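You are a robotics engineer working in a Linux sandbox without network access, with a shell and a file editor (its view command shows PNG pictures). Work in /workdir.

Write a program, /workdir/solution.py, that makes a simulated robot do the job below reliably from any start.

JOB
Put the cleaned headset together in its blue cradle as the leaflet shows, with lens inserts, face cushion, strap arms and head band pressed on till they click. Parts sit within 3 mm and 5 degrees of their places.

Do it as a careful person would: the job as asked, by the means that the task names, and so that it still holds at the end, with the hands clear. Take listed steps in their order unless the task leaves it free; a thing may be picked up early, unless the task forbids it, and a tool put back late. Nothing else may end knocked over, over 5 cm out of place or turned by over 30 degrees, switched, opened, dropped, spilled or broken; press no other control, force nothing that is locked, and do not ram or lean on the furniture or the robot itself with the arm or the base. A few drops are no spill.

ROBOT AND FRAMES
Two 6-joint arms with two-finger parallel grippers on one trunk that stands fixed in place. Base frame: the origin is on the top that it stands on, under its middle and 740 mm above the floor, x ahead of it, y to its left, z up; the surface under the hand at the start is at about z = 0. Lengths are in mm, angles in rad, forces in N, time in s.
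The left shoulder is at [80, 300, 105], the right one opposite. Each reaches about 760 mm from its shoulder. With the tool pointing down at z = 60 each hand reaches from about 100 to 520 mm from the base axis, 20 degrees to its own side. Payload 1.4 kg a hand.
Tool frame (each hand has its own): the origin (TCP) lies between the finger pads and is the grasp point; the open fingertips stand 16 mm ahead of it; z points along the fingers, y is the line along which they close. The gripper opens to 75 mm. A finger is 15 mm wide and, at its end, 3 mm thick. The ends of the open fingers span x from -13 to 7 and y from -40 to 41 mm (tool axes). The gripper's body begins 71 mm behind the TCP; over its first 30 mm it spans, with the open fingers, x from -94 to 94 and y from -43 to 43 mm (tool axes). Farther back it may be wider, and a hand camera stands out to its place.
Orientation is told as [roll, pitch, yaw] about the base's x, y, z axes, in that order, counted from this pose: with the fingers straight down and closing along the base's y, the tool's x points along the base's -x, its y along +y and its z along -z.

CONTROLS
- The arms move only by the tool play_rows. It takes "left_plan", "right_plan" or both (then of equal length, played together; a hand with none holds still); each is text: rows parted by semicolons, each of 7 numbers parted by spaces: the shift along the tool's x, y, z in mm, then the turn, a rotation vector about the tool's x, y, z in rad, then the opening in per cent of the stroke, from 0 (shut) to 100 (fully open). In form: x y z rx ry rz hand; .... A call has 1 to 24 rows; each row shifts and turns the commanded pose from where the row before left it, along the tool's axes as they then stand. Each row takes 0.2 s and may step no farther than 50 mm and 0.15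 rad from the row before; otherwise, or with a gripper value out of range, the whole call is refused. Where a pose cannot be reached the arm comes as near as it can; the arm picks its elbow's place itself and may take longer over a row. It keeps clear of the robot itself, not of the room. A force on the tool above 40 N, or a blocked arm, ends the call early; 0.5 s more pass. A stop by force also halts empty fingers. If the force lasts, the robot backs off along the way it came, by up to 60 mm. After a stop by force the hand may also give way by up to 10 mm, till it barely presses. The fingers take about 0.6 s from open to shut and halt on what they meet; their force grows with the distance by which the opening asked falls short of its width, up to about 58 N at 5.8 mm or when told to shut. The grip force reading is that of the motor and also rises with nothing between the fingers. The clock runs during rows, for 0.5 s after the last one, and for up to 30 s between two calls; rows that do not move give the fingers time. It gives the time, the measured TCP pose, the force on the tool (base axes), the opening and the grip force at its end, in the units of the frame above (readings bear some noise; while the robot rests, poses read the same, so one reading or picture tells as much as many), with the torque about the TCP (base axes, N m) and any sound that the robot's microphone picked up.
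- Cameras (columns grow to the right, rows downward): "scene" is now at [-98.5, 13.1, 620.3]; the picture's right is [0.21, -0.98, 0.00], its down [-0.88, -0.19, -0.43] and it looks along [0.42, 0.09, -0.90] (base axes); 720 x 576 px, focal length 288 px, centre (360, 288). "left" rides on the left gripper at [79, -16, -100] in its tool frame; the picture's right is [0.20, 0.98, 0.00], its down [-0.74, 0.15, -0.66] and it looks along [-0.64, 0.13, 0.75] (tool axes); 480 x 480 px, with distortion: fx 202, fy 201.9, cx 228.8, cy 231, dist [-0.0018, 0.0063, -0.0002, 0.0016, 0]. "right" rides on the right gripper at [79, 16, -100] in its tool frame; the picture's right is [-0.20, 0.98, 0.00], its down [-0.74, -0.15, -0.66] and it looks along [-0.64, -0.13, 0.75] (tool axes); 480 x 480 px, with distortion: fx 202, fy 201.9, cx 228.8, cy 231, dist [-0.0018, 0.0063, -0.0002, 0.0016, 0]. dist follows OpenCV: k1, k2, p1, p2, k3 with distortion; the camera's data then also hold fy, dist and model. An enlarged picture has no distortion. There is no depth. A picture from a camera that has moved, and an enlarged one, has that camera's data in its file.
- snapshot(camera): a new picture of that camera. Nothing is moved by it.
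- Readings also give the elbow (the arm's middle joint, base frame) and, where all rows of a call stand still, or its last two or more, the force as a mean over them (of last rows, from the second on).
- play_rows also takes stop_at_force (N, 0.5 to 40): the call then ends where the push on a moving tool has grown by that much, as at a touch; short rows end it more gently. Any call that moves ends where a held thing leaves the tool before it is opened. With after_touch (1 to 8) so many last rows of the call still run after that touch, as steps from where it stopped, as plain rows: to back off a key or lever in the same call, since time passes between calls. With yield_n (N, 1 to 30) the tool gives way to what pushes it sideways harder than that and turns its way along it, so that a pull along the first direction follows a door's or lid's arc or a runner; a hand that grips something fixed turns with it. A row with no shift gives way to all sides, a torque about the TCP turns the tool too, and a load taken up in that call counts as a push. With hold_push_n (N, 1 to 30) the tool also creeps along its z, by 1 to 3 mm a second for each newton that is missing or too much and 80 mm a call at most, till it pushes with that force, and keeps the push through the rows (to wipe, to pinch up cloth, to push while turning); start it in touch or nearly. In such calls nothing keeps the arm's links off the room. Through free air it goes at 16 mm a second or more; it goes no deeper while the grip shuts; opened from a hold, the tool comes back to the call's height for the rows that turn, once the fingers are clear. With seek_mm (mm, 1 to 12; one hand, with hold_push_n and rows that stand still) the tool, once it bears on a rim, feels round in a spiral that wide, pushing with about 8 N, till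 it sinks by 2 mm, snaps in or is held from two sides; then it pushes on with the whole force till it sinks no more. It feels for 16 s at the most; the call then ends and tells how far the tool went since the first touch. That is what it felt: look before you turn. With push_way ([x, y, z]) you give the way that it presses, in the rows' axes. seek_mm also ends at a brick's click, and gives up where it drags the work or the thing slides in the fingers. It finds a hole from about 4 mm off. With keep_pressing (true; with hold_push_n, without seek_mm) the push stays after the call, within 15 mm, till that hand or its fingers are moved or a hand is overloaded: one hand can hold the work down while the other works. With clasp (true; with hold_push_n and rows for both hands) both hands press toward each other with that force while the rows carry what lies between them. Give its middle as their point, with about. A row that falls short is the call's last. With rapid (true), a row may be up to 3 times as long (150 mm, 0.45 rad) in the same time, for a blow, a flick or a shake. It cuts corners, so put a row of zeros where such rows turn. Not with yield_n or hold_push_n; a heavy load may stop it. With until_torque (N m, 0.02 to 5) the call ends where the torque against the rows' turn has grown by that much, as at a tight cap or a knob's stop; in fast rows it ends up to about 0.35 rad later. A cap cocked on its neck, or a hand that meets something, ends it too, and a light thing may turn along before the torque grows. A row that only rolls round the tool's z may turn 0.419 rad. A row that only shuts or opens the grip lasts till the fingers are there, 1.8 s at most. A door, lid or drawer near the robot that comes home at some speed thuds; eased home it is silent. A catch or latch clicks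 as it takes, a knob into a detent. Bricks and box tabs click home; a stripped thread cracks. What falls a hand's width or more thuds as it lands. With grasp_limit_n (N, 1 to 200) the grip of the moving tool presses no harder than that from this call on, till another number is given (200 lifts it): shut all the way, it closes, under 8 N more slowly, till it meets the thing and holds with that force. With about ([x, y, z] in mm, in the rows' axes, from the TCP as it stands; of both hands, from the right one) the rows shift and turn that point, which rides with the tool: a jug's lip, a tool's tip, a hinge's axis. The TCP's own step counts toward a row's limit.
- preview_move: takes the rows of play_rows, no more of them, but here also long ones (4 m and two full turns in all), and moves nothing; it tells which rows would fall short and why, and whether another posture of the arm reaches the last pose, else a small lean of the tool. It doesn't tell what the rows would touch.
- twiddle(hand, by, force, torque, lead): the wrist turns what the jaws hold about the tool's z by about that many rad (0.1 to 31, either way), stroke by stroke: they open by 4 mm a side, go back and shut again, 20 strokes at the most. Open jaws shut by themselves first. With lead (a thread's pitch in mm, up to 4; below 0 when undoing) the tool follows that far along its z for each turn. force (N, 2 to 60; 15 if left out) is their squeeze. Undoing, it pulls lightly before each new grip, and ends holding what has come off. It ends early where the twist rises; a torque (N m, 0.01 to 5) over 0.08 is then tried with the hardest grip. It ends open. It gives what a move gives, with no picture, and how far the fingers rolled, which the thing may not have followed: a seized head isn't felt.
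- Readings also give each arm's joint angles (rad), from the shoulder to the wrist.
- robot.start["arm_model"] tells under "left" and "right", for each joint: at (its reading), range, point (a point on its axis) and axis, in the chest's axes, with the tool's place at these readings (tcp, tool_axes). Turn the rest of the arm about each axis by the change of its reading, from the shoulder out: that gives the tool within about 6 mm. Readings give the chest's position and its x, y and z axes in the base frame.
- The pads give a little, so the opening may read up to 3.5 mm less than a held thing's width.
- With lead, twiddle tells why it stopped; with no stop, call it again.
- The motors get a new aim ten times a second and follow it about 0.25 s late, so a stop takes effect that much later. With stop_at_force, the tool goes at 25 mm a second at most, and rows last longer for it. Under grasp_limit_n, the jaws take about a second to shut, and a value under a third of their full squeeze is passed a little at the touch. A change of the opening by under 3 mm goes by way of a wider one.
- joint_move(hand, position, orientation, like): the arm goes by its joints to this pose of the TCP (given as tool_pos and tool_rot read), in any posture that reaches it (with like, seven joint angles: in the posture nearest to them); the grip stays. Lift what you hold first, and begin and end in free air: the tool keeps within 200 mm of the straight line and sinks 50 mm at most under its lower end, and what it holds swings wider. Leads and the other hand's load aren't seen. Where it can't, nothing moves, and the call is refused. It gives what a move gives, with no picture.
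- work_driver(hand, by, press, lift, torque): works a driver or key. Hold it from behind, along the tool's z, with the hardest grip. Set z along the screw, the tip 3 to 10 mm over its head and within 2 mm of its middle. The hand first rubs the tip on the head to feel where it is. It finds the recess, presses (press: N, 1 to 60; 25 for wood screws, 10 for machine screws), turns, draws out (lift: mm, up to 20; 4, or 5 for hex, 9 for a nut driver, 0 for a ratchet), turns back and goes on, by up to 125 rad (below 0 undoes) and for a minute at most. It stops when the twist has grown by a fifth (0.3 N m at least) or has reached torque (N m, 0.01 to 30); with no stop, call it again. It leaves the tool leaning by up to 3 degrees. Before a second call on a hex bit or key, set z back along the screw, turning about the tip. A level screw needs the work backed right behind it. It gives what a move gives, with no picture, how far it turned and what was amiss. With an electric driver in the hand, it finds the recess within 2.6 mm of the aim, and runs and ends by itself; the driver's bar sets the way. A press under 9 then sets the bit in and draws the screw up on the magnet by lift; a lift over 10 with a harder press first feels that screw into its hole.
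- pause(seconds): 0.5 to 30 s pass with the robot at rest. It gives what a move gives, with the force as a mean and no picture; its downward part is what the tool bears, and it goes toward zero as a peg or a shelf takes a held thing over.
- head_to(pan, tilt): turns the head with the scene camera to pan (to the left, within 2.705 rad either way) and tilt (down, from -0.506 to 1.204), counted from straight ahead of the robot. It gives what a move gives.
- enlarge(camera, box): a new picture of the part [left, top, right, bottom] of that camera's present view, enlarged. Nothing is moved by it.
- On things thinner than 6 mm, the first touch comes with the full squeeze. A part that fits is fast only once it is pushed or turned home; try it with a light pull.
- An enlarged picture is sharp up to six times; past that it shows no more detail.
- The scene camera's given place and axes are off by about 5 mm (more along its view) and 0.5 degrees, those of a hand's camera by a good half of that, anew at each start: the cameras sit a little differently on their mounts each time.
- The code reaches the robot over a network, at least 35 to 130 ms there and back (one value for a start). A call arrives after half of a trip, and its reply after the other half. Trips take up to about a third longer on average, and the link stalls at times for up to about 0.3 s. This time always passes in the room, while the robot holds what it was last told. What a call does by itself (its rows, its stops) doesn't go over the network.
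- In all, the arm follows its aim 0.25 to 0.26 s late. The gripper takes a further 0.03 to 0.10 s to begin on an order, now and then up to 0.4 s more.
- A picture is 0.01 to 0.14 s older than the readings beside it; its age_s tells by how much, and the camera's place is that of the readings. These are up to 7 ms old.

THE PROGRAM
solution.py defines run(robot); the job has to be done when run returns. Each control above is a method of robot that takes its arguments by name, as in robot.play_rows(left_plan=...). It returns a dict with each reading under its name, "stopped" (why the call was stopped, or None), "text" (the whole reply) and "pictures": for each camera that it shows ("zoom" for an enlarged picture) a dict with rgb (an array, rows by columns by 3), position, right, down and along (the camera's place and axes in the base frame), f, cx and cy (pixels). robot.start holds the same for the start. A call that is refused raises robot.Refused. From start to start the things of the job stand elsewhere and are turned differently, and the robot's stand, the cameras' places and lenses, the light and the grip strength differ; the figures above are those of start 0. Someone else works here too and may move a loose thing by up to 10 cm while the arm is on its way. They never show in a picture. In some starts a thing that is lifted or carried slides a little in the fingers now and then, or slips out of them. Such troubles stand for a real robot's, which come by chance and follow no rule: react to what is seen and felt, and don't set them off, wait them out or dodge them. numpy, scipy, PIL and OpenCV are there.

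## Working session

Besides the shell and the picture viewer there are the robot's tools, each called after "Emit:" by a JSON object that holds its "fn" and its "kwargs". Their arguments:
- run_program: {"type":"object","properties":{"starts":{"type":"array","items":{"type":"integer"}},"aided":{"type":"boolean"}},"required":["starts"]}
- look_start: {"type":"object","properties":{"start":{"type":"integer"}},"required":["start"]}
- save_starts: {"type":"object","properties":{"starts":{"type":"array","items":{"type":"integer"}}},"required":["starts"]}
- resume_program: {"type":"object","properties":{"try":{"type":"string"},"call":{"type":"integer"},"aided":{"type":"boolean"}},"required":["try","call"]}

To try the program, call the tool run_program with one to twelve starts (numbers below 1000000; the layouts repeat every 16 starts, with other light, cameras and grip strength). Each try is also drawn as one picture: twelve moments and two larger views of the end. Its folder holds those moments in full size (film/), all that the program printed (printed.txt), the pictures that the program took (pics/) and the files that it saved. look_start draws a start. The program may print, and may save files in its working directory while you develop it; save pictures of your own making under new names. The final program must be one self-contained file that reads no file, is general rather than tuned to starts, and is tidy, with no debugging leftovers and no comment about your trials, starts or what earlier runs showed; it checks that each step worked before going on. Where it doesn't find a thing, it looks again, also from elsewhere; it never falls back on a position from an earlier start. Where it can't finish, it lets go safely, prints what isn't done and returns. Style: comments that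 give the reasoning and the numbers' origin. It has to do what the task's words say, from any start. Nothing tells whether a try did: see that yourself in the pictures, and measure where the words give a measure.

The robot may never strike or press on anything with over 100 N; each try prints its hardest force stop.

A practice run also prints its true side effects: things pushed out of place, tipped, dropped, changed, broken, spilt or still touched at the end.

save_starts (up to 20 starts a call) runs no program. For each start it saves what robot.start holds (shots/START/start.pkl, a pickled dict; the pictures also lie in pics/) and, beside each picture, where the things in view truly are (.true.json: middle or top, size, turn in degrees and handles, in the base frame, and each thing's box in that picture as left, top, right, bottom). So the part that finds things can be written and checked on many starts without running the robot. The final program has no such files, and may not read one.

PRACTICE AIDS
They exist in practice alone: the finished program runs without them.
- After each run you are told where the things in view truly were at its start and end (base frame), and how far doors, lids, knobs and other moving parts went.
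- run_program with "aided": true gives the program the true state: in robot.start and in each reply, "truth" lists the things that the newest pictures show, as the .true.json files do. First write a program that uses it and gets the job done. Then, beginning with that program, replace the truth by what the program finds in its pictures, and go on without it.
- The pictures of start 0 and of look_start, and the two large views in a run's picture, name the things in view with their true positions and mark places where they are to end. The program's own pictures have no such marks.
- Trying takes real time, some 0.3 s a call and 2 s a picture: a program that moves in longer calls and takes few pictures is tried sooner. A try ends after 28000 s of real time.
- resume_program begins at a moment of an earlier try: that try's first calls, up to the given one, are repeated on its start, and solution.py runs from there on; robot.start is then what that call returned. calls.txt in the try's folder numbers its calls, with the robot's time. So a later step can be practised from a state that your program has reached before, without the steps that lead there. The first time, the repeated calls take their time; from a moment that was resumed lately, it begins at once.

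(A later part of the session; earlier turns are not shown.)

```bash
cd /workdir && cat src/40_fit.py src/50_arm.py
```

```text
# ---------------------------------------------------------------------------
# Measuring: the shapes' edges are laid on the edges in the pictures
# ---------------------------------------------------------------------------


def camera_pose(picture):
    u, _, v = np.linalg.svd(np.c_[picture["right"], picture["down"], picture["along"]])
    T = pose(picture["position"])
    T[:3, :3] = u @ v
    return T


class View:
    """A picture, the frame of its camera, and the things and spheres that may block the sight."""

    def __init__(self, picture, camera, things=(), spheres=np.zeros((0, 4))):
        self.rgb, self.camera, self.things, self.spheres = picture["rgb"], camera, list(things), spheres
        self.smooth = cv2.GaussianBlur(self.rgb.astype(np.float32), (0, 0), 0.8)
        self.f, self.centre = picture["f"], np.array([picture["cx"], picture["cy"]])
        self.size, self.nearness = np.array(self.rgb.shape[1::-1]), {}

    def pixels(self, points):
        """Where points of the base frame show."""
        local = apply(inv(self.camera.world), points)
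        return local[..., :2] / np.maximum(local[..., 2:], 1) * self.f + self.centre

    def behind_spheres(self, points):
        eye = self.camera.world[:3, 3]
        sight, centres = points - eye, self.spheres[:, :3] - eye
        along = sight / norm(sight)[:, None] @ centres.T
        return (((centres ** 2).sum(1) - along ** 2 < self.spheres[:, 3] ** 2)
                & (along > 0) & (along < norm(sight)[:, None])).any(1)

    def outline(self, thing, gap=4):
        """The thing's edge points that nothing hides, in its own frame, and their normals."""
        to_camera = inv(self.camera.world)
        T = to_camera @ thing.world
        points, normals = thing.mesh.outline(T, gap / self.f)
        rays = points[:, :2] / points[:, 2:]
        pixels = rays * self.f + self.centre
        k = np.flatnonzero(((pixels > 3) & (pixels < self.size - 4)).all(1))
        k = k[thing.mesh.nearness(T, rays[k] + normals[k] * 0.3 / self.f) < 1 / (points[k, 2] - 0.8)]
        k = k[~self.behind_spheres(apply(self.camera.world, points[k]))]
        for other in self.things:
            if other is thing or not len(k):
                continue
            extent = self.pixels(other.corners())
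            if (extent.min(0) > pixels[k].max(0)).any() or (extent.max(0) < pixels[k].min(0)).any():
                continue
            for aside in (-3, 3):  # an edge within 3 pixels of being hidden is left out too
                near = other.mesh.nearness(to_camera @ other.world, rays[k] + normals[k] * aside / self.f)
                k = k[near < 1 / (points[k, 2] - 1.5)]
        return apply(inv(T), points[k]), normals[k]

    def edges_across(self, pixels, normals, reach):
        """The three strongest edges along each normal: their offsets in pixels and their contrast."""
        steps = np.arange(-reach - 2, reach + 3)
        profile = 0
        for aside in (-1.5, 0, 1.5):
            at = pixels[:, None] + aside * (normals[:, ::-1] * [-1, 1])[:, None] + steps[:, None] * normals[:, None]
            profile = profile + cv2.remap(self.smooth, (at - 0.5).astype(np.float32), None, cv2.INTER_LINEAR,
                                          borderMode=cv2.BORDER_REPLICATE) / 3
        slope = norm(profile[:, 2:] - profile[:, :-2])
        before, here, after = slope[:, :-2], slope[:, 1:-1], slope[:, 2:]
        light = (profile[:, 3:-1] + profile[:, 1:-3]).mean(2) / 2 + 40
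        contrast = np.where((here > before) & (here >= after), here / light, 0)
        offsets = steps[2:-2] + 0.5 * (before - after) / np.minimum(before - 2 * here + after, -1e-6)
        best = np.argsort(-contrast, axis=1)[:, :3]
        contrast = np.take_along_axis(contrast, best, 1)
        return np.where(contrast > 0.06, np.take_along_axis(offsets, best, 1), 99), contrast  # 0.06: above the grain

    def edge_nearness(self, covered):
        """By tolerance and for 8 directions, how near each pixel is to an edge; none count on the covered things."""
        if covered not in self.nearness:
            gx, gy = (cv2.Sobel(self.smooth, cv2.CV_32F, *way) / 4 for way in ((1, 0), (0, 1)))
            xx, yy, xy = (gx * gx).sum(2), (gy * gy).sum(2), (gx * gy).sum(2)
            angle = np.arctan2(2 * xy, xx - yy) / 2
            contrast = 1000 * np.sqrt(xx + yy) / (self.smooth.mean(2) + 40)
            edges = cv2.Canny(np.int16(contrast * np.cos(angle)), np.int16(contrast * np.sin(angle)), 55, 90, L2gradient=True) > 0
            edges &= cv2.dilate(self.mask(covered), np.ones((7, 7), np.uint8)) == 0
            distances = np.array([cv2.distanceTransform(np.uint8(~(edges & (np.cos(2 * (angle - a)) > 0.75))), cv2.DIST_L2, 3)
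                                  for a in np.arange(8, dtype=np.float32) * np.pi / 8])
            self.nearness = {covered: {}}
            for tolerance in (8, 6, 4, 3, 2):
                near = 1 / (1 + (np.minimum(distances, 999) / tolerance) ** 2)
                near -= 0.7 * np.array([cv2.blur(m, (8 * tolerance,) * 2) for m in near])  # clutter earns nothing
                near[:, [0, -1]] = near[:, :, [0, -1]] = 0
                self.nearness[covered][tolerance] = near
        return self.nearness[covered]

    def exposure(self, thing):
        """The share of a thing that is in the picture and not behind an arm."""
        points = apply(thing.world, thing.cloud[::10])
        pixels = self.pixels(points)
        return np.mean(((pixels > 0) & (pixels < self.size)).all(1) & ~self.behind_spheres(points))

    def mask(self, things, arms=False):
        mask = np.zeros(self.rgb.shape[:2], np.uint8)
        if arms:
            coarse = np.stack(np.meshgrid(*(np.arange(2, end, 4) for end in self.size)), -1)
            far = apply(self.camera.world, 2000 * level((coarse.reshape(-1, 2) - self.centre) / self.f, 1))
            mask = cv2.resize(np.uint8(self.behind_spheres(far)).reshape(coarse.shape[:2]), mask.shape[::-1])
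        for thing in things:
            for triangle in np.clip(self.pixels(thing.corners()), -9999, 9999).astype(np.int32)[thing.mesh.faces]:
                cv2.fillConvexPoly(mask, triangle, 1)
        return mask


def spread(shift, turn, pivot=np.eye(4)):
    """The expected error of a pose: its six columns are the twists along and about the pivot's axes."""
    R, place = pivot[:3, :3], pivot[:3, 3]
    return np.block([[R, np.cross(place, R.T).T], [0 * R, R]]) * np.r_[shift * np.ones(3), turn * np.ones(3)]


def level_spread(thing, shift, turn):
    """For a thing that rests on the table: it slides and turns about the upright, and hardly more."""
    upright = inv(thing.world) @ pose(thing.corners().mean(0))
    return spread(np.array([shift, shift, 0.1]), np.array([0.002, 0.002, turn]), upright)


class Fit:
    """Least squares over some frames, each held to where it was by its expected error."""

    def __init__(self, free):
        self.frames = list(free)
        self.scale = block_diag(*free.values())  # the unknowns are counted in expected errors
        self.found = {}

    def poses(self):
        return [frame.local for frame in self.frames]

    def restore(self, poses=None):
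        for frame, T in zip(self.frames, poses or self.before):
            frame.local = T

    def shift(self, unknowns):
        self.restore([T @ pose(t[:3], t[3:]) for T, t in zip(self.poses(), (self.scale @ unknowns).reshape(-1, 6))])

    def slopes(self, view, thing, points, normals):
        """How far each point moves along its normal, in pixels, with each unknown."""
        camera = view.camera.world
        points = apply(thing.world, points)
        local = apply(inv(camera), points)
        pull = view.f / local[:, 2:] * np.c_[normals, -(normals * local[:, :2]).sum(1) / local[:, 2]] @ camera[:3, :3].T
        columns = []
        for frame in self.frames:
            sign = (frame in thing.lineage()) - (frame in view.camera.lineage())
            own = sign * pull @ frame.world[:3, :3]
            columns += [own, np.cross(apply(inv(frame.world), points), own)]
        return np.hstack(columns) @ self.scale

    def step(self, terms):
        """One Gauss-Newton step over (slopes, misses, weights) terms."""
        drift = np.concatenate([twist(inv(T) @ frame.local) for T, frame in zip(self.before, self.frames)])
        matrix, target = np.eye(len(drift)), -np.linalg.solve(self.scale, drift)
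        for slopes, misses, weights in terms:
            matrix += slopes.T * weights @ slopes
            target += slopes.T * weights @ misses
        self.shift(np.linalg.solve(matrix, target))

    def rough(self, pairs, covered=()):
        """Search the whole range of expected errors for the poses at which most outline points lie near an edge.

        Thousands of guesses are scored with a wide tolerance; the best 150 then each climb on their own
        as it narrows, so that a near miss on the wrong edges cannot crowd out the right fit.
        """
        rng, sights = np.random.default_rng(0), []
        for view in dict.fromkeys(view for view, _ in pairs):
            outlines = [(thing, *view.outline(thing)) for seen_in, thing in pairs if seen_in is view]
            pixels = np.vstack([view.pixels(apply(thing.world, points)) for thing, points, _ in outlines])
            if len(pixels) < 20:
                continue
            few = np.unique(np.linspace(0, len(pixels) - 1, 200).astype(int))
            normals = np.vstack([normals for _, _, normals in outlines])[few]
            slopes = [np.vstack([self.slopes(view, thing, points, np.tile(way, (len(points), 1)))
                                 for thing, points, _ in outlines])[few] for way in np.eye(2)]
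            ways = np.round(np.arctan2(normals[:, 1], normals[:, 0]) * 8 / np.pi).astype(int) % 8
            hidden = tuple(thing for thing in covered if thing in view.things and (view, thing) not in pairs)
            sights.append((view, hidden, pixels[few].T.astype(np.float32), np.float32(slopes), ways))
        if not sights:
            return self
        stacked = np.vstack([np.vstack(slopes) for _, _, _, slopes, _ in sights])
        gains, directions = np.linalg.eigh(stacked.T @ stacked * 2 / len(stacked))  # pixels squared, by direction
        guesses = 1.3 * rng.standard_normal((6000, 1, len(gains)))
        guesses[0] = 0
        for tolerance in (8, 8, 6, 4, 4, 3, 2, 2):
            scores = -0.5 * (guesses ** 2).sum(-1)
            for view, hidden, pixels, slopes, ways in sights:
                x, y = (np.clip(at + guesses.astype(np.float32) @ slope.T, 0, end - 1).astype(np.int32)
                        for at, slope, end in zip(pixels, slopes, view.size))
                scores += 0.25 * view.edge_nearness(hidden)[tolerance][ways, y, x].sum(-1)
            best = guesses[np.arange(len(guesses)), scores.argmax(1)][np.argsort(-scores.max(1))[:150]]
            strides = np.minimum(0.6 * tolerance / np.sqrt(np.abs(gains) + 1), 0.4)
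            steps = rng.standard_normal((len(best), 30, len(gains))) * strides
            steps[:, 0] = 0
            guesses = best[:, None] + steps @ directions.T
        self.shift(best[0])
        return self

    def fine(self, pairs):
        """Fit (view, thing) pairs, with a reach and a tolerance in pixels that narrow from round to round."""
        for reach, tolerance in ((8, 4), (6, 2), (4, 1.2), (3, 0.8)):
            matches = []
            for view, thing in pairs:
                points, normals = view.outline(thing)
                self.found[view, thing] = np.zeros(0)
                if len(points):
                    pixels = view.pixels(apply(thing.world, points))
                    matches.append((view, thing, points, normals, pixels, *view.edges_across(pixels, normals, reach)))
            for _ in range(4):
                terms = []
                for view, thing, points, normals, pixels, offsets, contrast in matches:
                    misses = offsets - ((view.pixels(apply(thing.world, points)) - pixels) * normals).sum(1)[:, None]
                    weights = contrast / (contrast + 0.15) / (1 + (misses / tolerance) ** 2) ** 2
                    best = np.arange(len(points)), weights.argmax(1)
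                    self.found[view, thing] = misses[best]
                    # Neighbouring points err together, so each counts for less than its own precision;
                    # and a thing that fits badly is probably hidden, so its few matches are chance.
                    credit = 0.5 * np.mean(np.abs(misses[best]) < 2 * tolerance) ** 2
                    terms.append((self.slopes(view, thing, points, normals), misses[best], credit * weights[best] / tolerance))
                self.step(terms)
        return self

    def share(self, things, view=None):
        """The share of the things' visible outline that lies on an edge; 0 if hardly any of it is in sight."""
        misses = np.concatenate([m for (v, thing), m in self.found.items() if thing in things and view in (v, None)] + [[]])
        return np.mean(np.abs(misses) < 1.5) if len(misses) >= 25 else 0.0


# ---------------------------------------------------------------------------
# Driving an arm. Each joint is a spring with friction: it stops short of its
# command by a lag, and beyond that it pushes in proportion.
# ---------------------------------------------------------------------------

STROKE = 75.0
STIFFNESS = np.array([80, 80, 80, 10, 10, 10]) * 1e3  # N mm a rad, from command, reading and force in a press
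USUAL_LAG = np.array([7, 16, 19, 21, 19, 16]) * 1e-3
SCATTER = 0.003  # a joint that is moved comes to rest about this far from its aim
LEVERS = np.array([450, 450, 350, 220, 200, 130])  # mm a rad, about the most that each joint moves anything


class Setback(Exception):
    """A step did not come off; the state has to be looked at afresh."""


class Arm:
    def __init__(self, robot, side):
        self.robot, self.side, self.reply = robot, side, robot.start
        self.command, self.opening = self.read_pose(), STROKE
        self.bias = np.zeros(6)  # true joint angles less the read ones
        self.sightings = []  # postures, each with the bias seen there
        self.lag = {1: USUAL_LAG.copy(), -1: -USUAL_LAG}
        self.tool = Frame(self.command)
        self.camera = Frame(inv(self.command) @ camera_pose(robot.start["pictures"][side]), self.tool)
        self.gripper = Thing("gripper", gripper_shape(STROKE), self.tool)
        self.held, self.clicks = None, 0
        self.way_out = None  # in a tight place: the tool pose to withdraw to

    def reading(self, name):
        return self.reply[f"{self.side}_{name}"]

    def read_pose(self):
        return pose(self.reading("tool_pos"), Rotation.from_euler("xyz", self.reading("tool_rot")).as_rotvec()) @ DOWN

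    @property
    def q(self):
        return inverse(self.side, self.read_pose()) + self.bias

    @property
    def aim(self):
        return inverse(self.side, self.command) + self.bias

    def spheres(self):
        return arm_spheres(self.side, self.q, hand_spheres(self.side, self.reading("width")))

    def load(self):
        """The hand and what it holds, as spheres in the tool frame."""
        hand = hand_spheres(self.side, max(self.opening, self.reading("width")))
        if not self.held:
            return hand
        return np.vstack([hand, np.c_[apply(self.held.local, self.held.spheres[:, :3]), self.held.spheres[:, 3]]])

    def take_in(self, reply):
        self.reply = reply
        self.tool.local = forward(self.side, self.q)
        self.gripper.mesh = gripper_shape(self.reading("width"))
        self.listen(reply)

    def listen(self, reply):
        self.clicks += str(reply.get("heard")).count("snap")

    def trust_sight(self):
        """Keep the difference between the seen and the read pose for the next moves."""
        self.bias = self.bias + inverse(self.side, self.tool.local) - self.q
        self.sightings.append((self.q, self.bias))

    def recall(self, goal):
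        """The bias changes with the posture: take it from the sightings nearest to the goal."""
        if self.sightings:
            postures, biases = np.array(self.sightings).transpose(1, 0, 2)
            self.bias = np.average(biases, 0, (norm((postures - goal) * LEVERS) ** 2 + 30 ** 2) ** -2)
            self.tool.local = forward(self.side, self.q)

    def send(self, aims, rest=2, **options):
        """Command these joint angles one after another, in as many rows as their steps need."""
        steps, q0 = [], self.aim
        for q in aims:
            q = np.clip(q - self.bias, LOWEST + 0.01, HIGHEST - 0.01) + self.bias
            step = twist(inv(forward(self.side, q0)) @ forward(self.side, q))
            count = int(max(norm(step[:3]) / 42, norm(step[3:]) / 0.13)) + 1  # a row may go 50 mm and 0.15 rad
            steps += list(np.linspace(q0, q, count + 1)[1:])
            q0 = q
        steps += [q0] * rest
        for first in range(0, len(steps), 24):
            rows = []
            for q in steps[first:first + 24]:
                row = np.round(twist(inv(self.command) @ forward(self.side, q - self.bias)), 5)
                self.command = self.command @ pose(row[:3], row[3:])
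                rows.append(" ".join(f"{v:.5f}" for v in row) + f" {100 * self.opening / STROKE:.1f}")
            self.take_in(self.robot.play_rows(**{f"{self.side}_plan": ";".join(rows)}, **options))
            if self.reply["stopped"] or "short by" in self.reply["text"]:
                self.regain_command()
                raise Setback(f"{self.side} arm: {self.reply['stopped'] or 'a row fell short'}")

    def regain_command(self):
        """After a broken call the commanded pose is unknown: make it the present one."""
        self.command = self.read_pose()
        if "commanded pose is now the measured one" not in self.reply["text"]:
            with contextlib.suppress(self.robot.Refused):
                self.take_in(self.robot.joint_move(hand=self.side, position=list(self.reading("tool_pos")),
                                                   orientation=list(self.reading("tool_rot"))))

    def follow(self, path, free=True):
        """Go through these joint angles, each joint commanded ahead by its lag."""
        start, aims, way = self.q, [], np.zeros(6)
        lag = np.clip(self.aim - start, self.lag[-1] / 2, self.lag[1] / 2)  # half way in, friction holds a joint still
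        before = start
        for q in path:
            going = np.abs(q - before) > 0.0015
            way = np.where(going, np.sign(q - before), way)
            before = np.where(going, q, before)
            lag = np.where(way > 0, self.lag[1], np.where(way < 0, self.lag[-1], lag))
            aims.append(before + lag)
        self.send(aims)
        if free:
            left = self.aim - self.q
            for s in BOTH:
                # The lag is known where the joint slid, and at least this large where it stuck.
                known = (way == s) & ((np.abs(self.q - start) > 0.003) | (s * left > s * self.lag[s]))
                seen = s * np.clip(s * left, 0, 2 * USUAL_LAG)
                self.lag[s] = np.where(known, (self.lag[s] + seen) / 2, self.lag[s])

    def line(self, T, step=10, free=True):
        """Move the tool straight to T."""
        start = self.tool.local
        way = twist(inv(start) @ T)
        count = int(max(norm(way[:3]) / step, norm(way[3:]) / 0.06)) + 1
        path = [inverse(self.side, start @ pose(way[:3] * t, way[3:] * t)) for t in np.arange(1, count + 1) / count]
        if min(leeway(q - self.bias) for q in path) < -0.03:
            raise Setback(f"{self.side} arm: out of reach")
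        self.follow(path, free)

    def trim(self, T, points, within, tries=6):
        """Bring points of the tool frame to where they lie with the tool at T.

        Every joint that moves adds its scatter, so each try moves only those that gain more than they add.
        Height counts less than the level miss, and a turn counts as its travel at 25 mm.
        """
        weights = np.r_[np.tile([1, 1, 0.5], len(points)) / np.sqrt(len(points)), [25] * 3]
        for _ in range(tries):
            now, q = self.tool.local, self.q
            miss = weights * np.r_[(apply(T, points) - apply(now, points)).ravel(), twist(T @ inv(now))[3:]]
            if norm(miss) < within:
                return True
            frames, axes, _ = joint_frames(self.side, q)
            slopes = weights[:, None] * np.vstack([jacobian(self.side, q, p) for p in apply(now, points)]
                                                  + [np.array([F[:3, :3] @ a for F, a in zip(frames, axes)]).T])
            options = []
            for used in list(itertools.product((0, 1), repeat=6))[1:]:
                part = slopes * used
                change = np.linalg.solve(part.T @ part + 10 * np.eye(6), part.T @ miss)
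                options.append((norm(miss - part @ change) ** 2 + SCATTER ** 2 * (part ** 2).sum(), tuple(change)))
            self.follow([q + min(options)[1]])
        return False

    def lean(self, force, point):
        """The change of command that makes the tool push with this force at this point."""
        return jacobian(self.side, self.q, point).T @ force / STIFFNESS

    def grip(self, opening, limit=200):
        self.opening = opening
        self.send([], rest=6, grasp_limit_n=limit)
```

```bash
cd /workdir && cat src/60_parts.py src/70_find.py src/75_scene.py
```

```text
# ---------------------------------------------------------------------------
# The parts, their places, and the ways to hold them
# ---------------------------------------------------------------------------


class Grasp:
    """The tool's pose in a part's frame, the width gripped there, and how much it is disliked."""

    def __init__(self, tool, width, cost=0.0):
        self.tool, self.width, self.cost = tool, width, cost
        self.opening = min(width + 14, STROKE)


def grasps(place, acrosses, leans, width, cost=0.0):
    """The pads at a place, closing along level directions at these angles from y, the tool leaning forward.

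    Upright grasps are liked best: the camera then looks down on the work.
    """
    return [Grasp(pose(place, across * Z) @ DOWN @ pose(turn=-np.radians(lean) * Y) @ pose(-PAD), width, cost + abs(lean) / 30)
            for across in acrosses for lean in leans]


class Place(Frame):
    """Where a part can be put. entry: how far above it the part first meets its guides."""

    def __init__(self, local, parent=None, entry=0.0):
        super().__init__(local, parent)
        self.entry = entry


class Part(Thing):
    """A part of the headset.

    mates: its points that meet the guides of its seat. turns: about z, after which it looks the same.
    """

    def __init__(self, name, mesh, colour, seats, mates, turns, holds, mixups=(0,)):
        super().__init__(name, mesh, None, [(colour, mesh.surface(90))], mixups)
        self.seats, self.mates, self.holds = seats, np.array(mates, float), holds
        self.turns = [pose(turn=2 * np.pi * k / turns * Z) for k in range(turns)]
        self.spheres = np.c_[mesh.surface(120), np.full(120, 3)]
        self.clicks = True
        self.seat = None  # set once the part is home


def make_parts(visor):
    """The parts in the leaflet's order. The pads' middle is 8 mm from the fingertips' rim."""
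    def seats(top, *places):
        return [Place(pose(place), visor, top - place[2]) for place in places]

    def ring(name, mesh, colour, height, width):
        holds = grasps((0, 37, 10), [0, np.pi], flat, width)
        for s in BOTH:  # off its middle a ring is pressed on unevenly
            holds += grasps((s * 38, -37, 10), [0, np.pi], flat, width, 3)
        return Part(name, mesh, colour, seats(PIN_TOP, (0, 0, height)), [(s * PIN, 0, 0) for s in BOTH], 1, holds, (0, np.pi))

    def lens():
        part = Part("lens insert", lens_shape(), "orange", barrels, [(0, 0, 0)], 24, grasps((0, 0, 10), [0], flat, 46))
        part.marks = [("orange", part.cloud[norm(part.cloud[:, :2]) > 18][::10])]
        return part

    def strap():
        part = Part("strap arm", strap_shape(), "white", sockets, [(0, 0, 0)], 2,
                    grasps((0, 0, 110.5), [np.pi / 2], steep, 6) + grasps((0, 0, 110.5), [0], steep, 22, 1),
                    np.arange(6) * np.pi / 6)
        part.rests = [pose(SLOT_FLOOR * Z)]
        return part

    # The wrist cannot point straight down at the height of the straps' tips, so there the tool has to lean.
    flat, steep = (0, 15, 30, -15), (0, 10, 20, 28, 36, 44, 52, 60)
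    barrels = seats(BARREL_TOP, *[(s * BARREL[0], BARREL[1], PLATE) for s in BOTH])
    sockets = seats(PLATE, *[(s * SOCKET, 0, 23) for s in BOTH])
    spacer = ring("spacer frame", spacer_shape(), "grey", PLATE, 7.7)
    spacer.clicks = False
    cushion = ring("face cushion", cushion_shape(), "black", PLATE + 10, 12.6)
    band = Part("head band", band_shape(), "white", seats(143, (0, 0, 121.5)), [(s * SOCKET, 0, 0) for s in BOTH], 2,
                grasps((0, 0, 80), [0], steep, 33.5) + grasps((0, 0, 86.5), [np.pi / 2], steep, 61.8, 1.5))
    return [lens(), lens(), spacer, cushion, strap(), strap(), band]


# ---------------------------------------------------------------------------
# Finding: where in a picture a thing may be, by its colours and shape
# ---------------------------------------------------------------------------

CELL, RIM = 4, 35  # maps of the table have cells of 4 mm, and a rim of cells as wide as half the longest thing
TABLE = np.stack(np.meshgrid(*(np.arange(low - RIM * CELL, high + RIM * CELL, CELL)
                               for low, high in ((-40, 640), (-720, 720))), indexing="ij"), -1)  # all that is in reach
AROUND = {"orange": 41, "blue": 101, "black": 17, "grey": 11, "white": 17}  # cells: a few times a thing's thickness


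def colours(view):
    """How much each pixel looks like each material, from 0 to 1.

    Colours are ratios to the table's wood, which cancels the light and the camera's cast. In logarithms,
    red over green is +0.4 on the lens rings and -0.5 on the cradle; blue over red is +0.6 on all grey
    things; brightness is -0.6 on the cushion, about 0 on the spacer and +0.3 or more on straps and band.
    """
    def ramp(values, none, full):
        return np.clip((values - none) / (full - none), 0, 1)

    r, g, b = np.log(view.smooth + 8).transpose(2, 0, 1)
    tones = np.array([r - g, b - r, (r + g + b) / 3])
    wood = tones[1] <= max(-0.2, tones[1].min())
    red, blue, light = tones - np.median(tones[:, wood], axis=1)[:, None, None]
    cradle = ramp(red, -0.3, -0.42) * ramp(blue, 0.6, 0.9)
    grey = ramp(blue, 0.15, 0.5) * (1 - cradle)
    return {"orange": ramp(red, 0.1, 0.3), "blue": cradle, "black": grey * ramp(light, -0.1, -0.45),
            "grey": grey * ramp(light, -0.7, -0.4), "white": grey * ramp(light, -0.25, 0.15),
            "wood": ramp(np.abs(blue), 0.4, 0.25) * ramp(np.abs(red), 0.2, 0.1)}


def laid_flat(view, image, height):
    """An image of the view as a map of the level plane at this height; 0 where that is out of sight."""
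    at = view.pixels(np.dstack([TABLE, np.full(TABLE.shape[:2], height)])) - 0.5
    return cv2.remap(np.float32(image), np.float32(np.clip(at, -9, 9999)), None, cv2.INTER_LINEAR)


def candidates(view, marks, covered):
    """The likeliest level poses of a thing with these marks, best first.

    The picture is laid flat at each height of the thing. A pose scores where its marks fall on their
    colour more than their surroundings do. A thing in full sight scores 0.3 or more.
    """
    clear, likeness = 1 - view.mask(covered, True), colours(view)
    reach = max(norm(points[:, :2]).max() for _, points in marks)
    yaws = np.arange(0, 2 * np.pi, 1.5 * CELL / reach)
    rows, columns = np.array(TABLE.shape[:2]) - 2 * RIM
    scores = np.zeros((len(yaws), rows, columns), np.float32)
    for colour, points in marks:
        heights, around = np.round(points[:, 2] / 6) * 6, (AROUND[colour],) * 2
        for z in set(heights):
            value, seen = laid_flat(view, likeness[colour] * clear, z), laid_flat(view, clear, z)
            layer = (value - seen * cv2.blur(value, around) / (cv2.blur(seen, around) + 0.01)) / len(points) / len(marks)
            for score, yaw in zip(scores, yaws):
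                for i, j, _ in np.round(apply(pose(turn=yaw * Z), points[heights == z]) / CELL).astype(int) + RIM:
                    score += layer[i:i + rows, j:j + columns]
    best, found = scores.max(0), []
    while len(found) < 4 and best.max() > 0.15:
        i, j = np.unravel_index(best.argmax(), best.shape)
        found.append((best[i, j], pose([*TABLE[i + RIM, j + RIM], 0], yaws[scores[:, i, j].argmax()] * Z)))
        best[max(i - 9, 0):i + 10, max(j - 9, 0):j + 10] = 0
    return found


# ---------------------------------------------------------------------------
# The scene: what is known to be where, and the looks that tell it
# ---------------------------------------------------------------------------

GOOD = 0.65  # share of an outline on edges: a right fit has 0.8 or more, a wrong one 0.55 or less


class Scene:
    """An eye is an arm, for the camera on its hand, or None for the head's."""

    def __init__(self, robot):
        self.robot = robot
        self.arms = [Arm(robot, side) for side in SIDES]
        self.head = Frame(np.eye(4), Frame(camera_pose(robot.start["pictures"]["scene"])))
        plate = cradle_shape().surface(200)
        self.cradle = Thing("cradle", cradle_shape(), None,
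                            [("blue", plate[(np.abs(plate[:, :2]) > [88, 50]).any(1)]),
                             ("black", level(rounded(68, 34, 20, 6), PLATE))], (0, np.pi))
        self.visor = Thing("headset visor", visor_shape(), self.cradle)
        self.leaflet, self.rack = Thing("leaflet", leaflet_shape()), Thing("slotted block", rack_shape())
        self.parts = make_parts(self.visor)
        self.known = []
        self.bare = np.zeros(TABLE.shape[:2], bool)  # where the head has seen bare wood

    def group(self, thing):
        """A thing with all that rides on it."""
        return [other for other in [self.cradle, self.visor, self.rack] + self.parts if thing in other.lineage()]

    def loose(self):
        return [thing for thing in self.known if thing.parent is None and thing not in (self.cradle, self.leaflet)]

    def racked(self):
        return [thing for thing in self.loose() if thing.name == "strap arm" and thing.world[2, 2] > 0.9]

    def missing(self):
        """Large and tall things come first: once found they are masked, and no smaller one is taken for them."""
        return [thing for thing in [self.cradle] + self.parts[::-1] if thing not in self.known]

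    def forget(self, thing):
        self.known = [other for other in self.known if other is not thing]
        thing.ride(None)

    def view(self, eye, things=(), margin=0):
        """A picture, enlarged round these things with a margin in mm."""
        name, camera = (eye.side, eye.camera) if eye else ("scene", self.head)
        plain = View(self.robot.start["pictures"][name], camera)
        low, high = np.zeros(2), plain.size
        if things:
            points = np.vstack([thing.corners() for thing in things])
            pixels = np.clip(plain.pixels(points), 0, plain.size)
            margin *= plain.f / norm(points.mean(0) - camera.world[:3, 3])
            # Keep the picture's own proportions, and enlarge no more than five times.
            half = plain.size * np.clip((np.ptp(pixels, axis=0) / 2 + margin) / plain.size, 0.1, 0.5).max()
            middle = np.clip((pixels.min(0) + pixels.max(0)) / 2, half, plain.size - half)
            low, high = middle - half, middle + half
        reply = self.robot.enlarge(camera=name, box=[int(round(v)) for v in (*low, *high)])
        for arm in self.arms:
            arm.listen(reply)
        spheres = np.vstack([arm.spheres() + [0, 0, 0, 4] for arm in self.arms if arm is not eye])
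        return View(reply["pictures"]["zoom"], camera, self.known + ([eye.gripper] if eye else []), spheres)

    def calibrate(self, arm):
        """Find where the hand's camera really sits, from the open fingers in its picture."""
        pairs = [(self.view(arm), arm.gripper)]
        Fit({arm.camera: spread(2.5, 0.005)}).rough(pairs).fine(pairs)

    # ----- finding things

    def confirm(self, eye, thing, guesses, doubt):
        """Try these poses on an enlarged picture and keep the best. Tells its share, or None if it is hidden."""
        shapes, before = self.group(thing) or [thing], thing.local
        thing.local = guesses[0]
        view = self.view(eye, shapes, 15 + 2 * doubt)
        view.things += [shape for shape in shapes if shape not in view.things]
        pairs, results = [(view, shape) for shape in shapes], []
        for guess in guesses if view.exposure(thing) > 0.55 else []:
            thing.local = guess
            free = {thing: level_spread(thing, doubt, doubt / 60)}
            if eye:
                free[eye.tool] = spread(4, 0.015)
            elif thing is self.cradle:  # its known size and level plate also tell the head's true height and tilt
                free[self.head] = spread(np.array([4, 4, 8]), 0.008)
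            fit = Fit(free).rough(pairs, view.things).fine(pairs)
            results.append((fit.share(shapes), fit.poses()))
            fit.restore()
        thing.local = before
        if not results:
            return None
        share, poses = max(results, key=lambda result: result[0])
        if share > GOOD:
            fit.restore(poses)
            if eye:
                eye.trust_sight()
        return share

    def look_round(self, eye):
        """Search one picture for all that is missing."""
        view = self.view(eye)
        own, racked = [eye.gripper] if eye else [], self.racked()
        if not eye:
            self.bare |= laid_flat(view, colours(view)["wood"], 0) > 0.5
        for thing in self.missing():
            if self.cradle not in self.known and (eye or thing is not self.cradle):
                return  # the cradle comes first, and from the head, which is set right on it
            found = [(score, T, rest) for rest in thing.rests for score, T in candidates(
                view, [(colour, apply(rest, points)) for colour, points in thing.marks], self.known + own)]
            for _, T, rest in sorted(found, key=lambda one: -one[0])[:4]:
                if (self.confirm(eye, thing, [T @ pose(turn=a * Z) @ rest for a in thing.mixups], 8) or 0) > GOOD:
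                    self.known += self.group(thing)
                    break
            if self.cradle in self.known and self.leaflet not in self.known:
                self.find_leaflet(view)
        if self.racked() != racked:
            self.find_rack()

    def find_leaflet(self, view):
        """The leaflet stands behind the cradle and faces the same way."""
        self.leaflet.local = self.cradle.world @ pose(190 * Y)
        pairs = [(view, self.leaflet)]
        Fit({self.leaflet: spread(np.array([55, 28, 0.1]), np.array([0.002, 0.002, 0.05]))}).rough(pairs).fine(pairs)
        self.known.append(self.leaflet)

    def find_rack(self):
        """The rack is under the straps; two of them also tell the direction of its slots."""
        straps = self.racked()
        guesses = [straps[0].world @ pose([s * SLOT, 0, -SLOT_FLOOR]) for s in BOTH]
        if len(straps) == 2:
            first, second = (strap.world[:3, 3] * [1, 1, 0] for strap in straps)
            self.rack.local = pose((first + second) / 2, np.arctan2(*(second - first)[1::-1]) * Z)
            guesses = [self.rack.local]
            for strap in straps:
                strap.local = pose(strap.world[:3, 3], heading(self.rack.local) * Z)
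        if ((self.confirm(None, self.rack, guesses, 3) or 0) > GOOD or len(straps) == 2) and self.rack not in self.known:
            self.known.append(self.rack)

    def review(self):
        """See whether the loose parts are still where they were: someone else works here too."""
        for thing in self.loose():
            if thing is not self.rack and (self.confirm(None, thing, [thing.local], 3) or 1) < GOOD:
                self.forget(thing)

    # ----- measuring a hand against the things

    def feel(self, arm, views=()):
        """Measure how the held part lies in the fingers.

        It can slide along the pads and turn about their axis, but mostly it stays put. So that an edge
        behind it is not taken for a slide, a new pose has to fit clearly better than the old one.
        """
        part = arm.held
        pairs, results = [(view, part) for view in views or [self.view(arm, [part], 20)]], []
        for slide, handicap in ((0.1, 0 if views else 0.1), (1.5, 0.05), (6, 0.1)):
            if results and max(results)[0] > 0.93 - handicap:
                break
            play = spread(np.array([slide, min(slide, 1), slide]), np.minimum(slide / 50, [0.025, 1, 0.025]), inv(part.local) @ pose(PAD))
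            fit = Fit({part: play}).rough(pairs, [arm.gripper]).fine(pairs)
            results.append((fit.share([part]) - handicap, slide, fit.share([part], pairs[0][0]), part.local))
            fit.restore()
        *_, share, lie = max(results)
        if share < GOOD:
            raise Setback(f"the {part.name} cannot be made out in the fingers")
        part.local = lie

    def sight(self, arm, target, doubt, cross=False):
        """Correct the hand's pose, doubtful by so many mm, from the target and its neighbours in the hand's picture.

        With cross, the head's picture of the held part and the target counts too.
        """
        shapes, held = self.group(target), [arm.held] if arm.held else []
        views = [self.view(arm, shapes + held, 12 + 3 * doubt)] + ([self.view(None, shapes + held, 15)] if cross else [])
        near = views[0]
        around = [(near, thing) for thing in self.known if thing not in held + [self.leaflet] and near.exposure(thing) > 0.05]
        pairs = around + [(far, thing) for far in views[1:] for thing in shapes]
        free = {thing: self.play(thing, 2) for _, thing in around if thing in self.loose()}
        free[self.visor] = level_spread(self.visor, 0.2, 0.003)  # it has a little play in the cradle
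        free[self.head] = spread(0.3, 0.0005)
        for slack in (doubt, 2 * doubt + 2):
            tool = {arm.tool: spread(slack, slack / 250)}
            fit = Fit({**tool, **free})
            Fit(tool).rough(around, held + [arm.gripper])
            if target in free:
                Fit({target: self.play(target, slack)}).rough([(near, target)], near.things)
            if fit.fine(pairs).share(shapes, near) > GOOD:
                break
            fit.restore()
        else:
            if target in self.loose():
                self.forget(target)
            raise Setback(f"the {target.name} is not seen where it should be")
        if held:
            self.feel(arm, views)
        if held and cross:
            free = {arm.tool: spread(0.5, 0.002), arm.held: spread(0.2, 0.004), self.head: free[self.head]}
            Fit(free).fine([(view, thing) for view in views for thing in shapes + held])
        arm.trust_sight()

    def play(self, thing, doubt):
        """How a loose thing may differ from where it was seen. A strap can also lean in its slot."""
        if thing in self.racked():
            return spread(np.array([doubt, doubt, 0.3]), np.array([0.02, 0.02, 0.06]))
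        return level_spread(thing, doubt, 0.04)
```

```bash
cd /workdir && cat src/77_plan.py
```

```text
# ---------------------------------------------------------------------------
# Planning: which arm, which grasp, which way
# ---------------------------------------------------------------------------

MAST, WALL = 65, 380  # room for the head's mast round the origin; the wall stands farther than this behind the visor
BACK_OFF = pose(-25 * Z)  # from a grasp to where the fingers are clear of the part
LIFT = 28  # takes a strap out of its slot, which is 22 mm deep
FOLDED = np.array([-0.45, 1.9, 1.3, np.pi / 2, 0])  # an arm without its first joint; the hand is then 175 mm up
PARKED = np.r_[-0.25, FOLDED]
DETOUR = 9  # the cost of setting a part down on the way, against that of an awkward grasp


def lifted(q, by):
    """The arm swung up at the shoulder, which unlike a straight lift never runs the wrist into its stop."""
    return q - [0, by, 0, 0, 0, 0]


class Room:
    """What an arm has to keep clear of, with the other arm parked or where it is."""

    def __init__(self, scene, arm, without=None, parked=False):
        other = scene.arms[arm is scene.arms[0]]
        self.arm, self.side = arm, arm.side
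        self.other = arm_spheres(other.side, PARKED, other.load()) if parked else other.spheres()
        self.to_cradle = inv(scene.cradle.world)
        self.headset = np.vstack([apply(thing.world, thing.cloud[::40]) for thing in scene.group(scene.cradle)])
        self.tree = cKDTree(np.vstack([apply(thing.world, thing.cloud) for thing in scene.known if thing is not without]))

    def gaps(self, spheres):
        """Each sphere's distance from the nearest thing. The links come first, as from arm_spheres."""
        centres = spheres[..., :3]
        gap = np.minimum.reduce([
            self.tree.query(centres, distance_upper_bound=100)[0], centres[..., 2],
            WALL - apply(self.to_cradle, centres)[..., 1], norm(centres[..., :2]) - MAST,
            (norm(centres[..., None, :] - self.other[:, :3]) - self.other[:, 3]).min(-1) - 25])
        own_foot = norm(centres - arm_base(self.side) + 30 * Z) - 75
        gap[..., len(LINKS):] = np.minimum(gap, own_foot)[..., len(LINKS):]
        return gap - spheres[..., 3]

    def handling(self, place, turn, grasp, margin=0.06):
        """How awkward it is to take up or put down a part at a place; inf if it cannot be done.

        Joints near their ends count, and things near the arm. The margin in rad is for the bias
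        that is yet to be seen and for the command's lead.
        """
        tool = place.world @ turn @ grasp.tool
        qs = [inverse(self.side, T) for T in (tool, tool @ BACK_OFF, raised(tool, place.entry + 8))]
        tightest = min(leeway(q - self.arm.bias) for q in qs)
        if tightest < margin:
            return np.inf
        hand = hand_spheres(self.side, grasp.width + 6)
        spheres = np.array([arm_spheres(self.side, q, hand) for q in qs])
        gaps = self.gaps(spheres)
        if gaps.min() < 0:
            return np.inf
        # The fingertips are placed by sight; farther from them an error of angle adds up.
        wanted = np.minimum(1.5 + 0.12 * norm(spheres[0, :, :3] - apply(tool, PAD)), 30)
        strain = max(0, 0.25 - tightest) * 12 + max(0, (wanted - gaps).max()) / 3
        if place.parent:  # a seat is found by sight, so the hand's camera has to see enough of the headset
            seen = apply(inv(raised(tool, place.entry) @ self.arm.camera.local), self.headset)
            strain += max(0, 4 - 16 * np.mean(np.abs(seen[:, :2]).max(1) < 1.05 * seen[:, 2]))
        return strain

    def best_turn(self, part, place, grasp, margin=0.06):
        return min(((self.handling(place, turn, grasp, margin), turn) for turn in part.turns), key=lambda one: one[0])

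    def route(self, start, goal):
        """Joint angles from start to goal: the shortest of some ways up, across and down that keeps 30 mm clear."""
        def folded(q, posture):
            return np.r_[q[0], posture, q[4:]]

        def tucked(q, posture):
            return np.r_[q[0], posture, np.pi / 2, 0]

        def travel(way):
            return norm(np.diff(way, axis=0) * LEVERS)

        postures = [(-0.1, 1.7, 1.25), (-0.45, 1.9, 1.3), (-0.3, 1.5, 1.35), (-0.7, 2.0, 1.2), (-0.7, 1.6, 1.35),
                    (0.1, 1.2, 1.35), (-0.9, 2.3, 1.3)]
        ways = [[start, lifted(start, a), lifted(goal, b), goal] for a, b in itertools.product((0, 0.12, 0.3, 0.5), repeat=2)]
        ways += [[start, lifted(start, a), form(start, p), form(goal, p), lifted(goal, b), goal]
                 for a, b in itertools.product((0, 0.2), repeat=2) for p in postures for form in (folded, tucked)]
        hand = self.arm.load()
        ends = self.gaps(np.array([arm_spheres(self.side, q, hand) for q in (start, goal)]))
        best = (np.inf, None)
        for way in sorted(ways, key=lambda way: travel(way).sum()):
            if any(leeway(q) < min(0.06, leeway(start), leeway(goal)) for q in way):
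                continue
            path = np.vstack([np.linspace(a, b, int(length / 22) + 2)[1:]
                              for a, b, length in zip(way, way[1:], travel(way)) if length > 0] + [goal])
            spheres = np.array([arm_spheres(self.side, q, hand) for q in np.vstack([start, path])])
            # Near its ends the path need only be as clear as they are.
            wanted = np.minimum.reduce([np.full(spheres.shape[:2], 30.0)]
                                       + [gap - 3 + 0.3 * norm(spheres[..., :3] - end[:, :3])
                                          for gap, end in zip(ends, spheres[[0, -1]])])
            short = (wanted - self.gaps(spheres)).max()
            if short <= 0:
                return path
            if short < best[0]:
                best = (short, path)
        if best[0] > 18:
            raise Setback(f"{self.side} arm: no clear way")
        return best[1]


class Planner:
    def __init__(self, scene):
        self.scene = scene
        self.tries = collections.Counter()  # by arm and grasp, so that a second try is a different one

    def free_seats(self, part):
        return [seat for seat in part.seats if all(other.seat is not seat for other in self.scene.parts)]

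    def rooms(self, part):
        return {arm: Room(self.scene, arm, part, True) for arm in self.scene.arms}

    def options(self, part, place, rooms):
        """The strain of each arm and grasp that can handle the part at a place."""
        strains = {(arm, grasp): room.best_turn(part, place, grasp)[0] + (grasp.cost + self.tries[arm, grasp]) / 2
                   for arm, room in rooms.items() for grasp in part.holds}
        return {key: strain for key, strain in strains.items() if strain < np.inf}

    def direct(self, part):
        """For each free seat, the cost, arm and grasp of the best way to take the part straight there."""
        rooms, plans = self.rooms(part), []
        takes = self.options(part, Place(part.world, None, LIFT - 8), rooms)
        for seat in self.free_seats(part):
            puts = self.options(part, seat, rooms)
            plans.append(min([(takes[key] + puts[key], *key, seat) for key in takes if key in puts]
                             + [(DETOUR, None, None, seat)], key=lambda plan: plan[0]))
        return plans

    def plan(self, parts):
        """Which of these like parts to take, with which arm and grasp, and where to."""
        plans = []
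        for part in parts:
            for cost, arm, grasp, seat in self.direct(part):
                before, part.local, part.seat = part.local, seat.world, seat
                # Other things being equal, the harder one goes first, while there is more room.
                cost += 1.01 * sum(self.direct(other)[0][0] for other in parts if other is not part)
                part.local, part.seat = before, None
                plans.append((cost, part, arm, grasp, seat))
        _, part, arm, grasp, seat = min(plans, key=lambda plan: plan[0])
        if arm:
            return part, arm, grasp, seat
        takes = self.options(part, Place(part.world, None, LIFT - 8), self.rooms(part))
        for arm, grasp in sorted(takes, key=takes.get)[:6]:
            with contextlib.suppress(Setback):
                return part, arm, grasp, self.stopover(part, arm, grasp)
        raise Setback(f"the {part.name} cannot be brought to its place")

    def stops(self, part):
        """Where a part can be set down for a new grip: a strap in a slot or loosely in a socket, others on bare wood."""
        scene = self.scene
        if part.name == "strap arm":
            places = [Place(seat.local, seat.parent, seat.entry) for seat in self.free_seats(part)]
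            places += [Place(pose([s * SLOT, 0, SLOT_FLOOR]), scene.rack, 22) for s in BOTH if scene.rack in scene.known]
            return [place for place in places
                    if all(norm(other.world[:3, 3] - place.world[:3, 3]) > 15 for other in scene.parts if other is not part)]
        # A gap in the wood as narrow as a part is the part itself, or its shadow; the known things are checked below.
        bare = cv2.morphologyEx(np.uint8(scene.bare), cv2.MORPH_CLOSE, np.ones((15, 15), np.uint8))
        inside = cv2.distanceTransform(bare, cv2.DIST_L2, 3) * CELL
        room, places = Room(scene, scene.arms[0], part, True), []
        for x, y, k in itertools.product(range(140, 480, 55), range(-495, 500, 55), range(12 // min(len(part.turns), 12))):
            T = pose([x, y, 0], k * np.pi / 6 * Z)
            points = apply(T, part.spheres[::4, :3])
            i, j = np.round((points[:, :2] - TABLE[0, 0]) / CELL).astype(int).T
            if (inside[i, j].min() > 30 and room.tree.query(points, distance_upper_bound=50)[0].min() > 30
                    and min(norm(points[:, :2] - arm_base(side)[:2]).min() for side in SIDES) > 120):
                places.append(Place(T))
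        return places

    def stopover(self, part, arm, grasp):
        """The best place where this arm can set the part down so that either arm can take it on to a seat."""
        rooms, best = self.rooms(part), (np.inf, None)
        onward = sorted([(strain, *key) for seat in self.free_seats(part)
                         for key, strain in self.options(part, seat, rooms).items()], key=lambda one: one[0])[:8]
        for stop in self.stops(part):
            cost = norm(stop.world[:2, 3] - part.world[:2, 3]) / 300
            if cost < best[0]:
                cost += rooms[arm].best_turn(part, stop, grasp)[0]
            for strain, second_arm, second_grasp in onward:
                if cost + strain < best[0]:
                    again = rooms[second_arm].best_turn(part, Place(stop.world, None, LIFT - 8), second_grasp, 0.12)[0]
                    best = min(best, (cost + strain + again, stop), key=lambda one: one[0])
        if not best[1]:
            raise Setback(f"no place to set the {part.name} down")
        return best[1]
```

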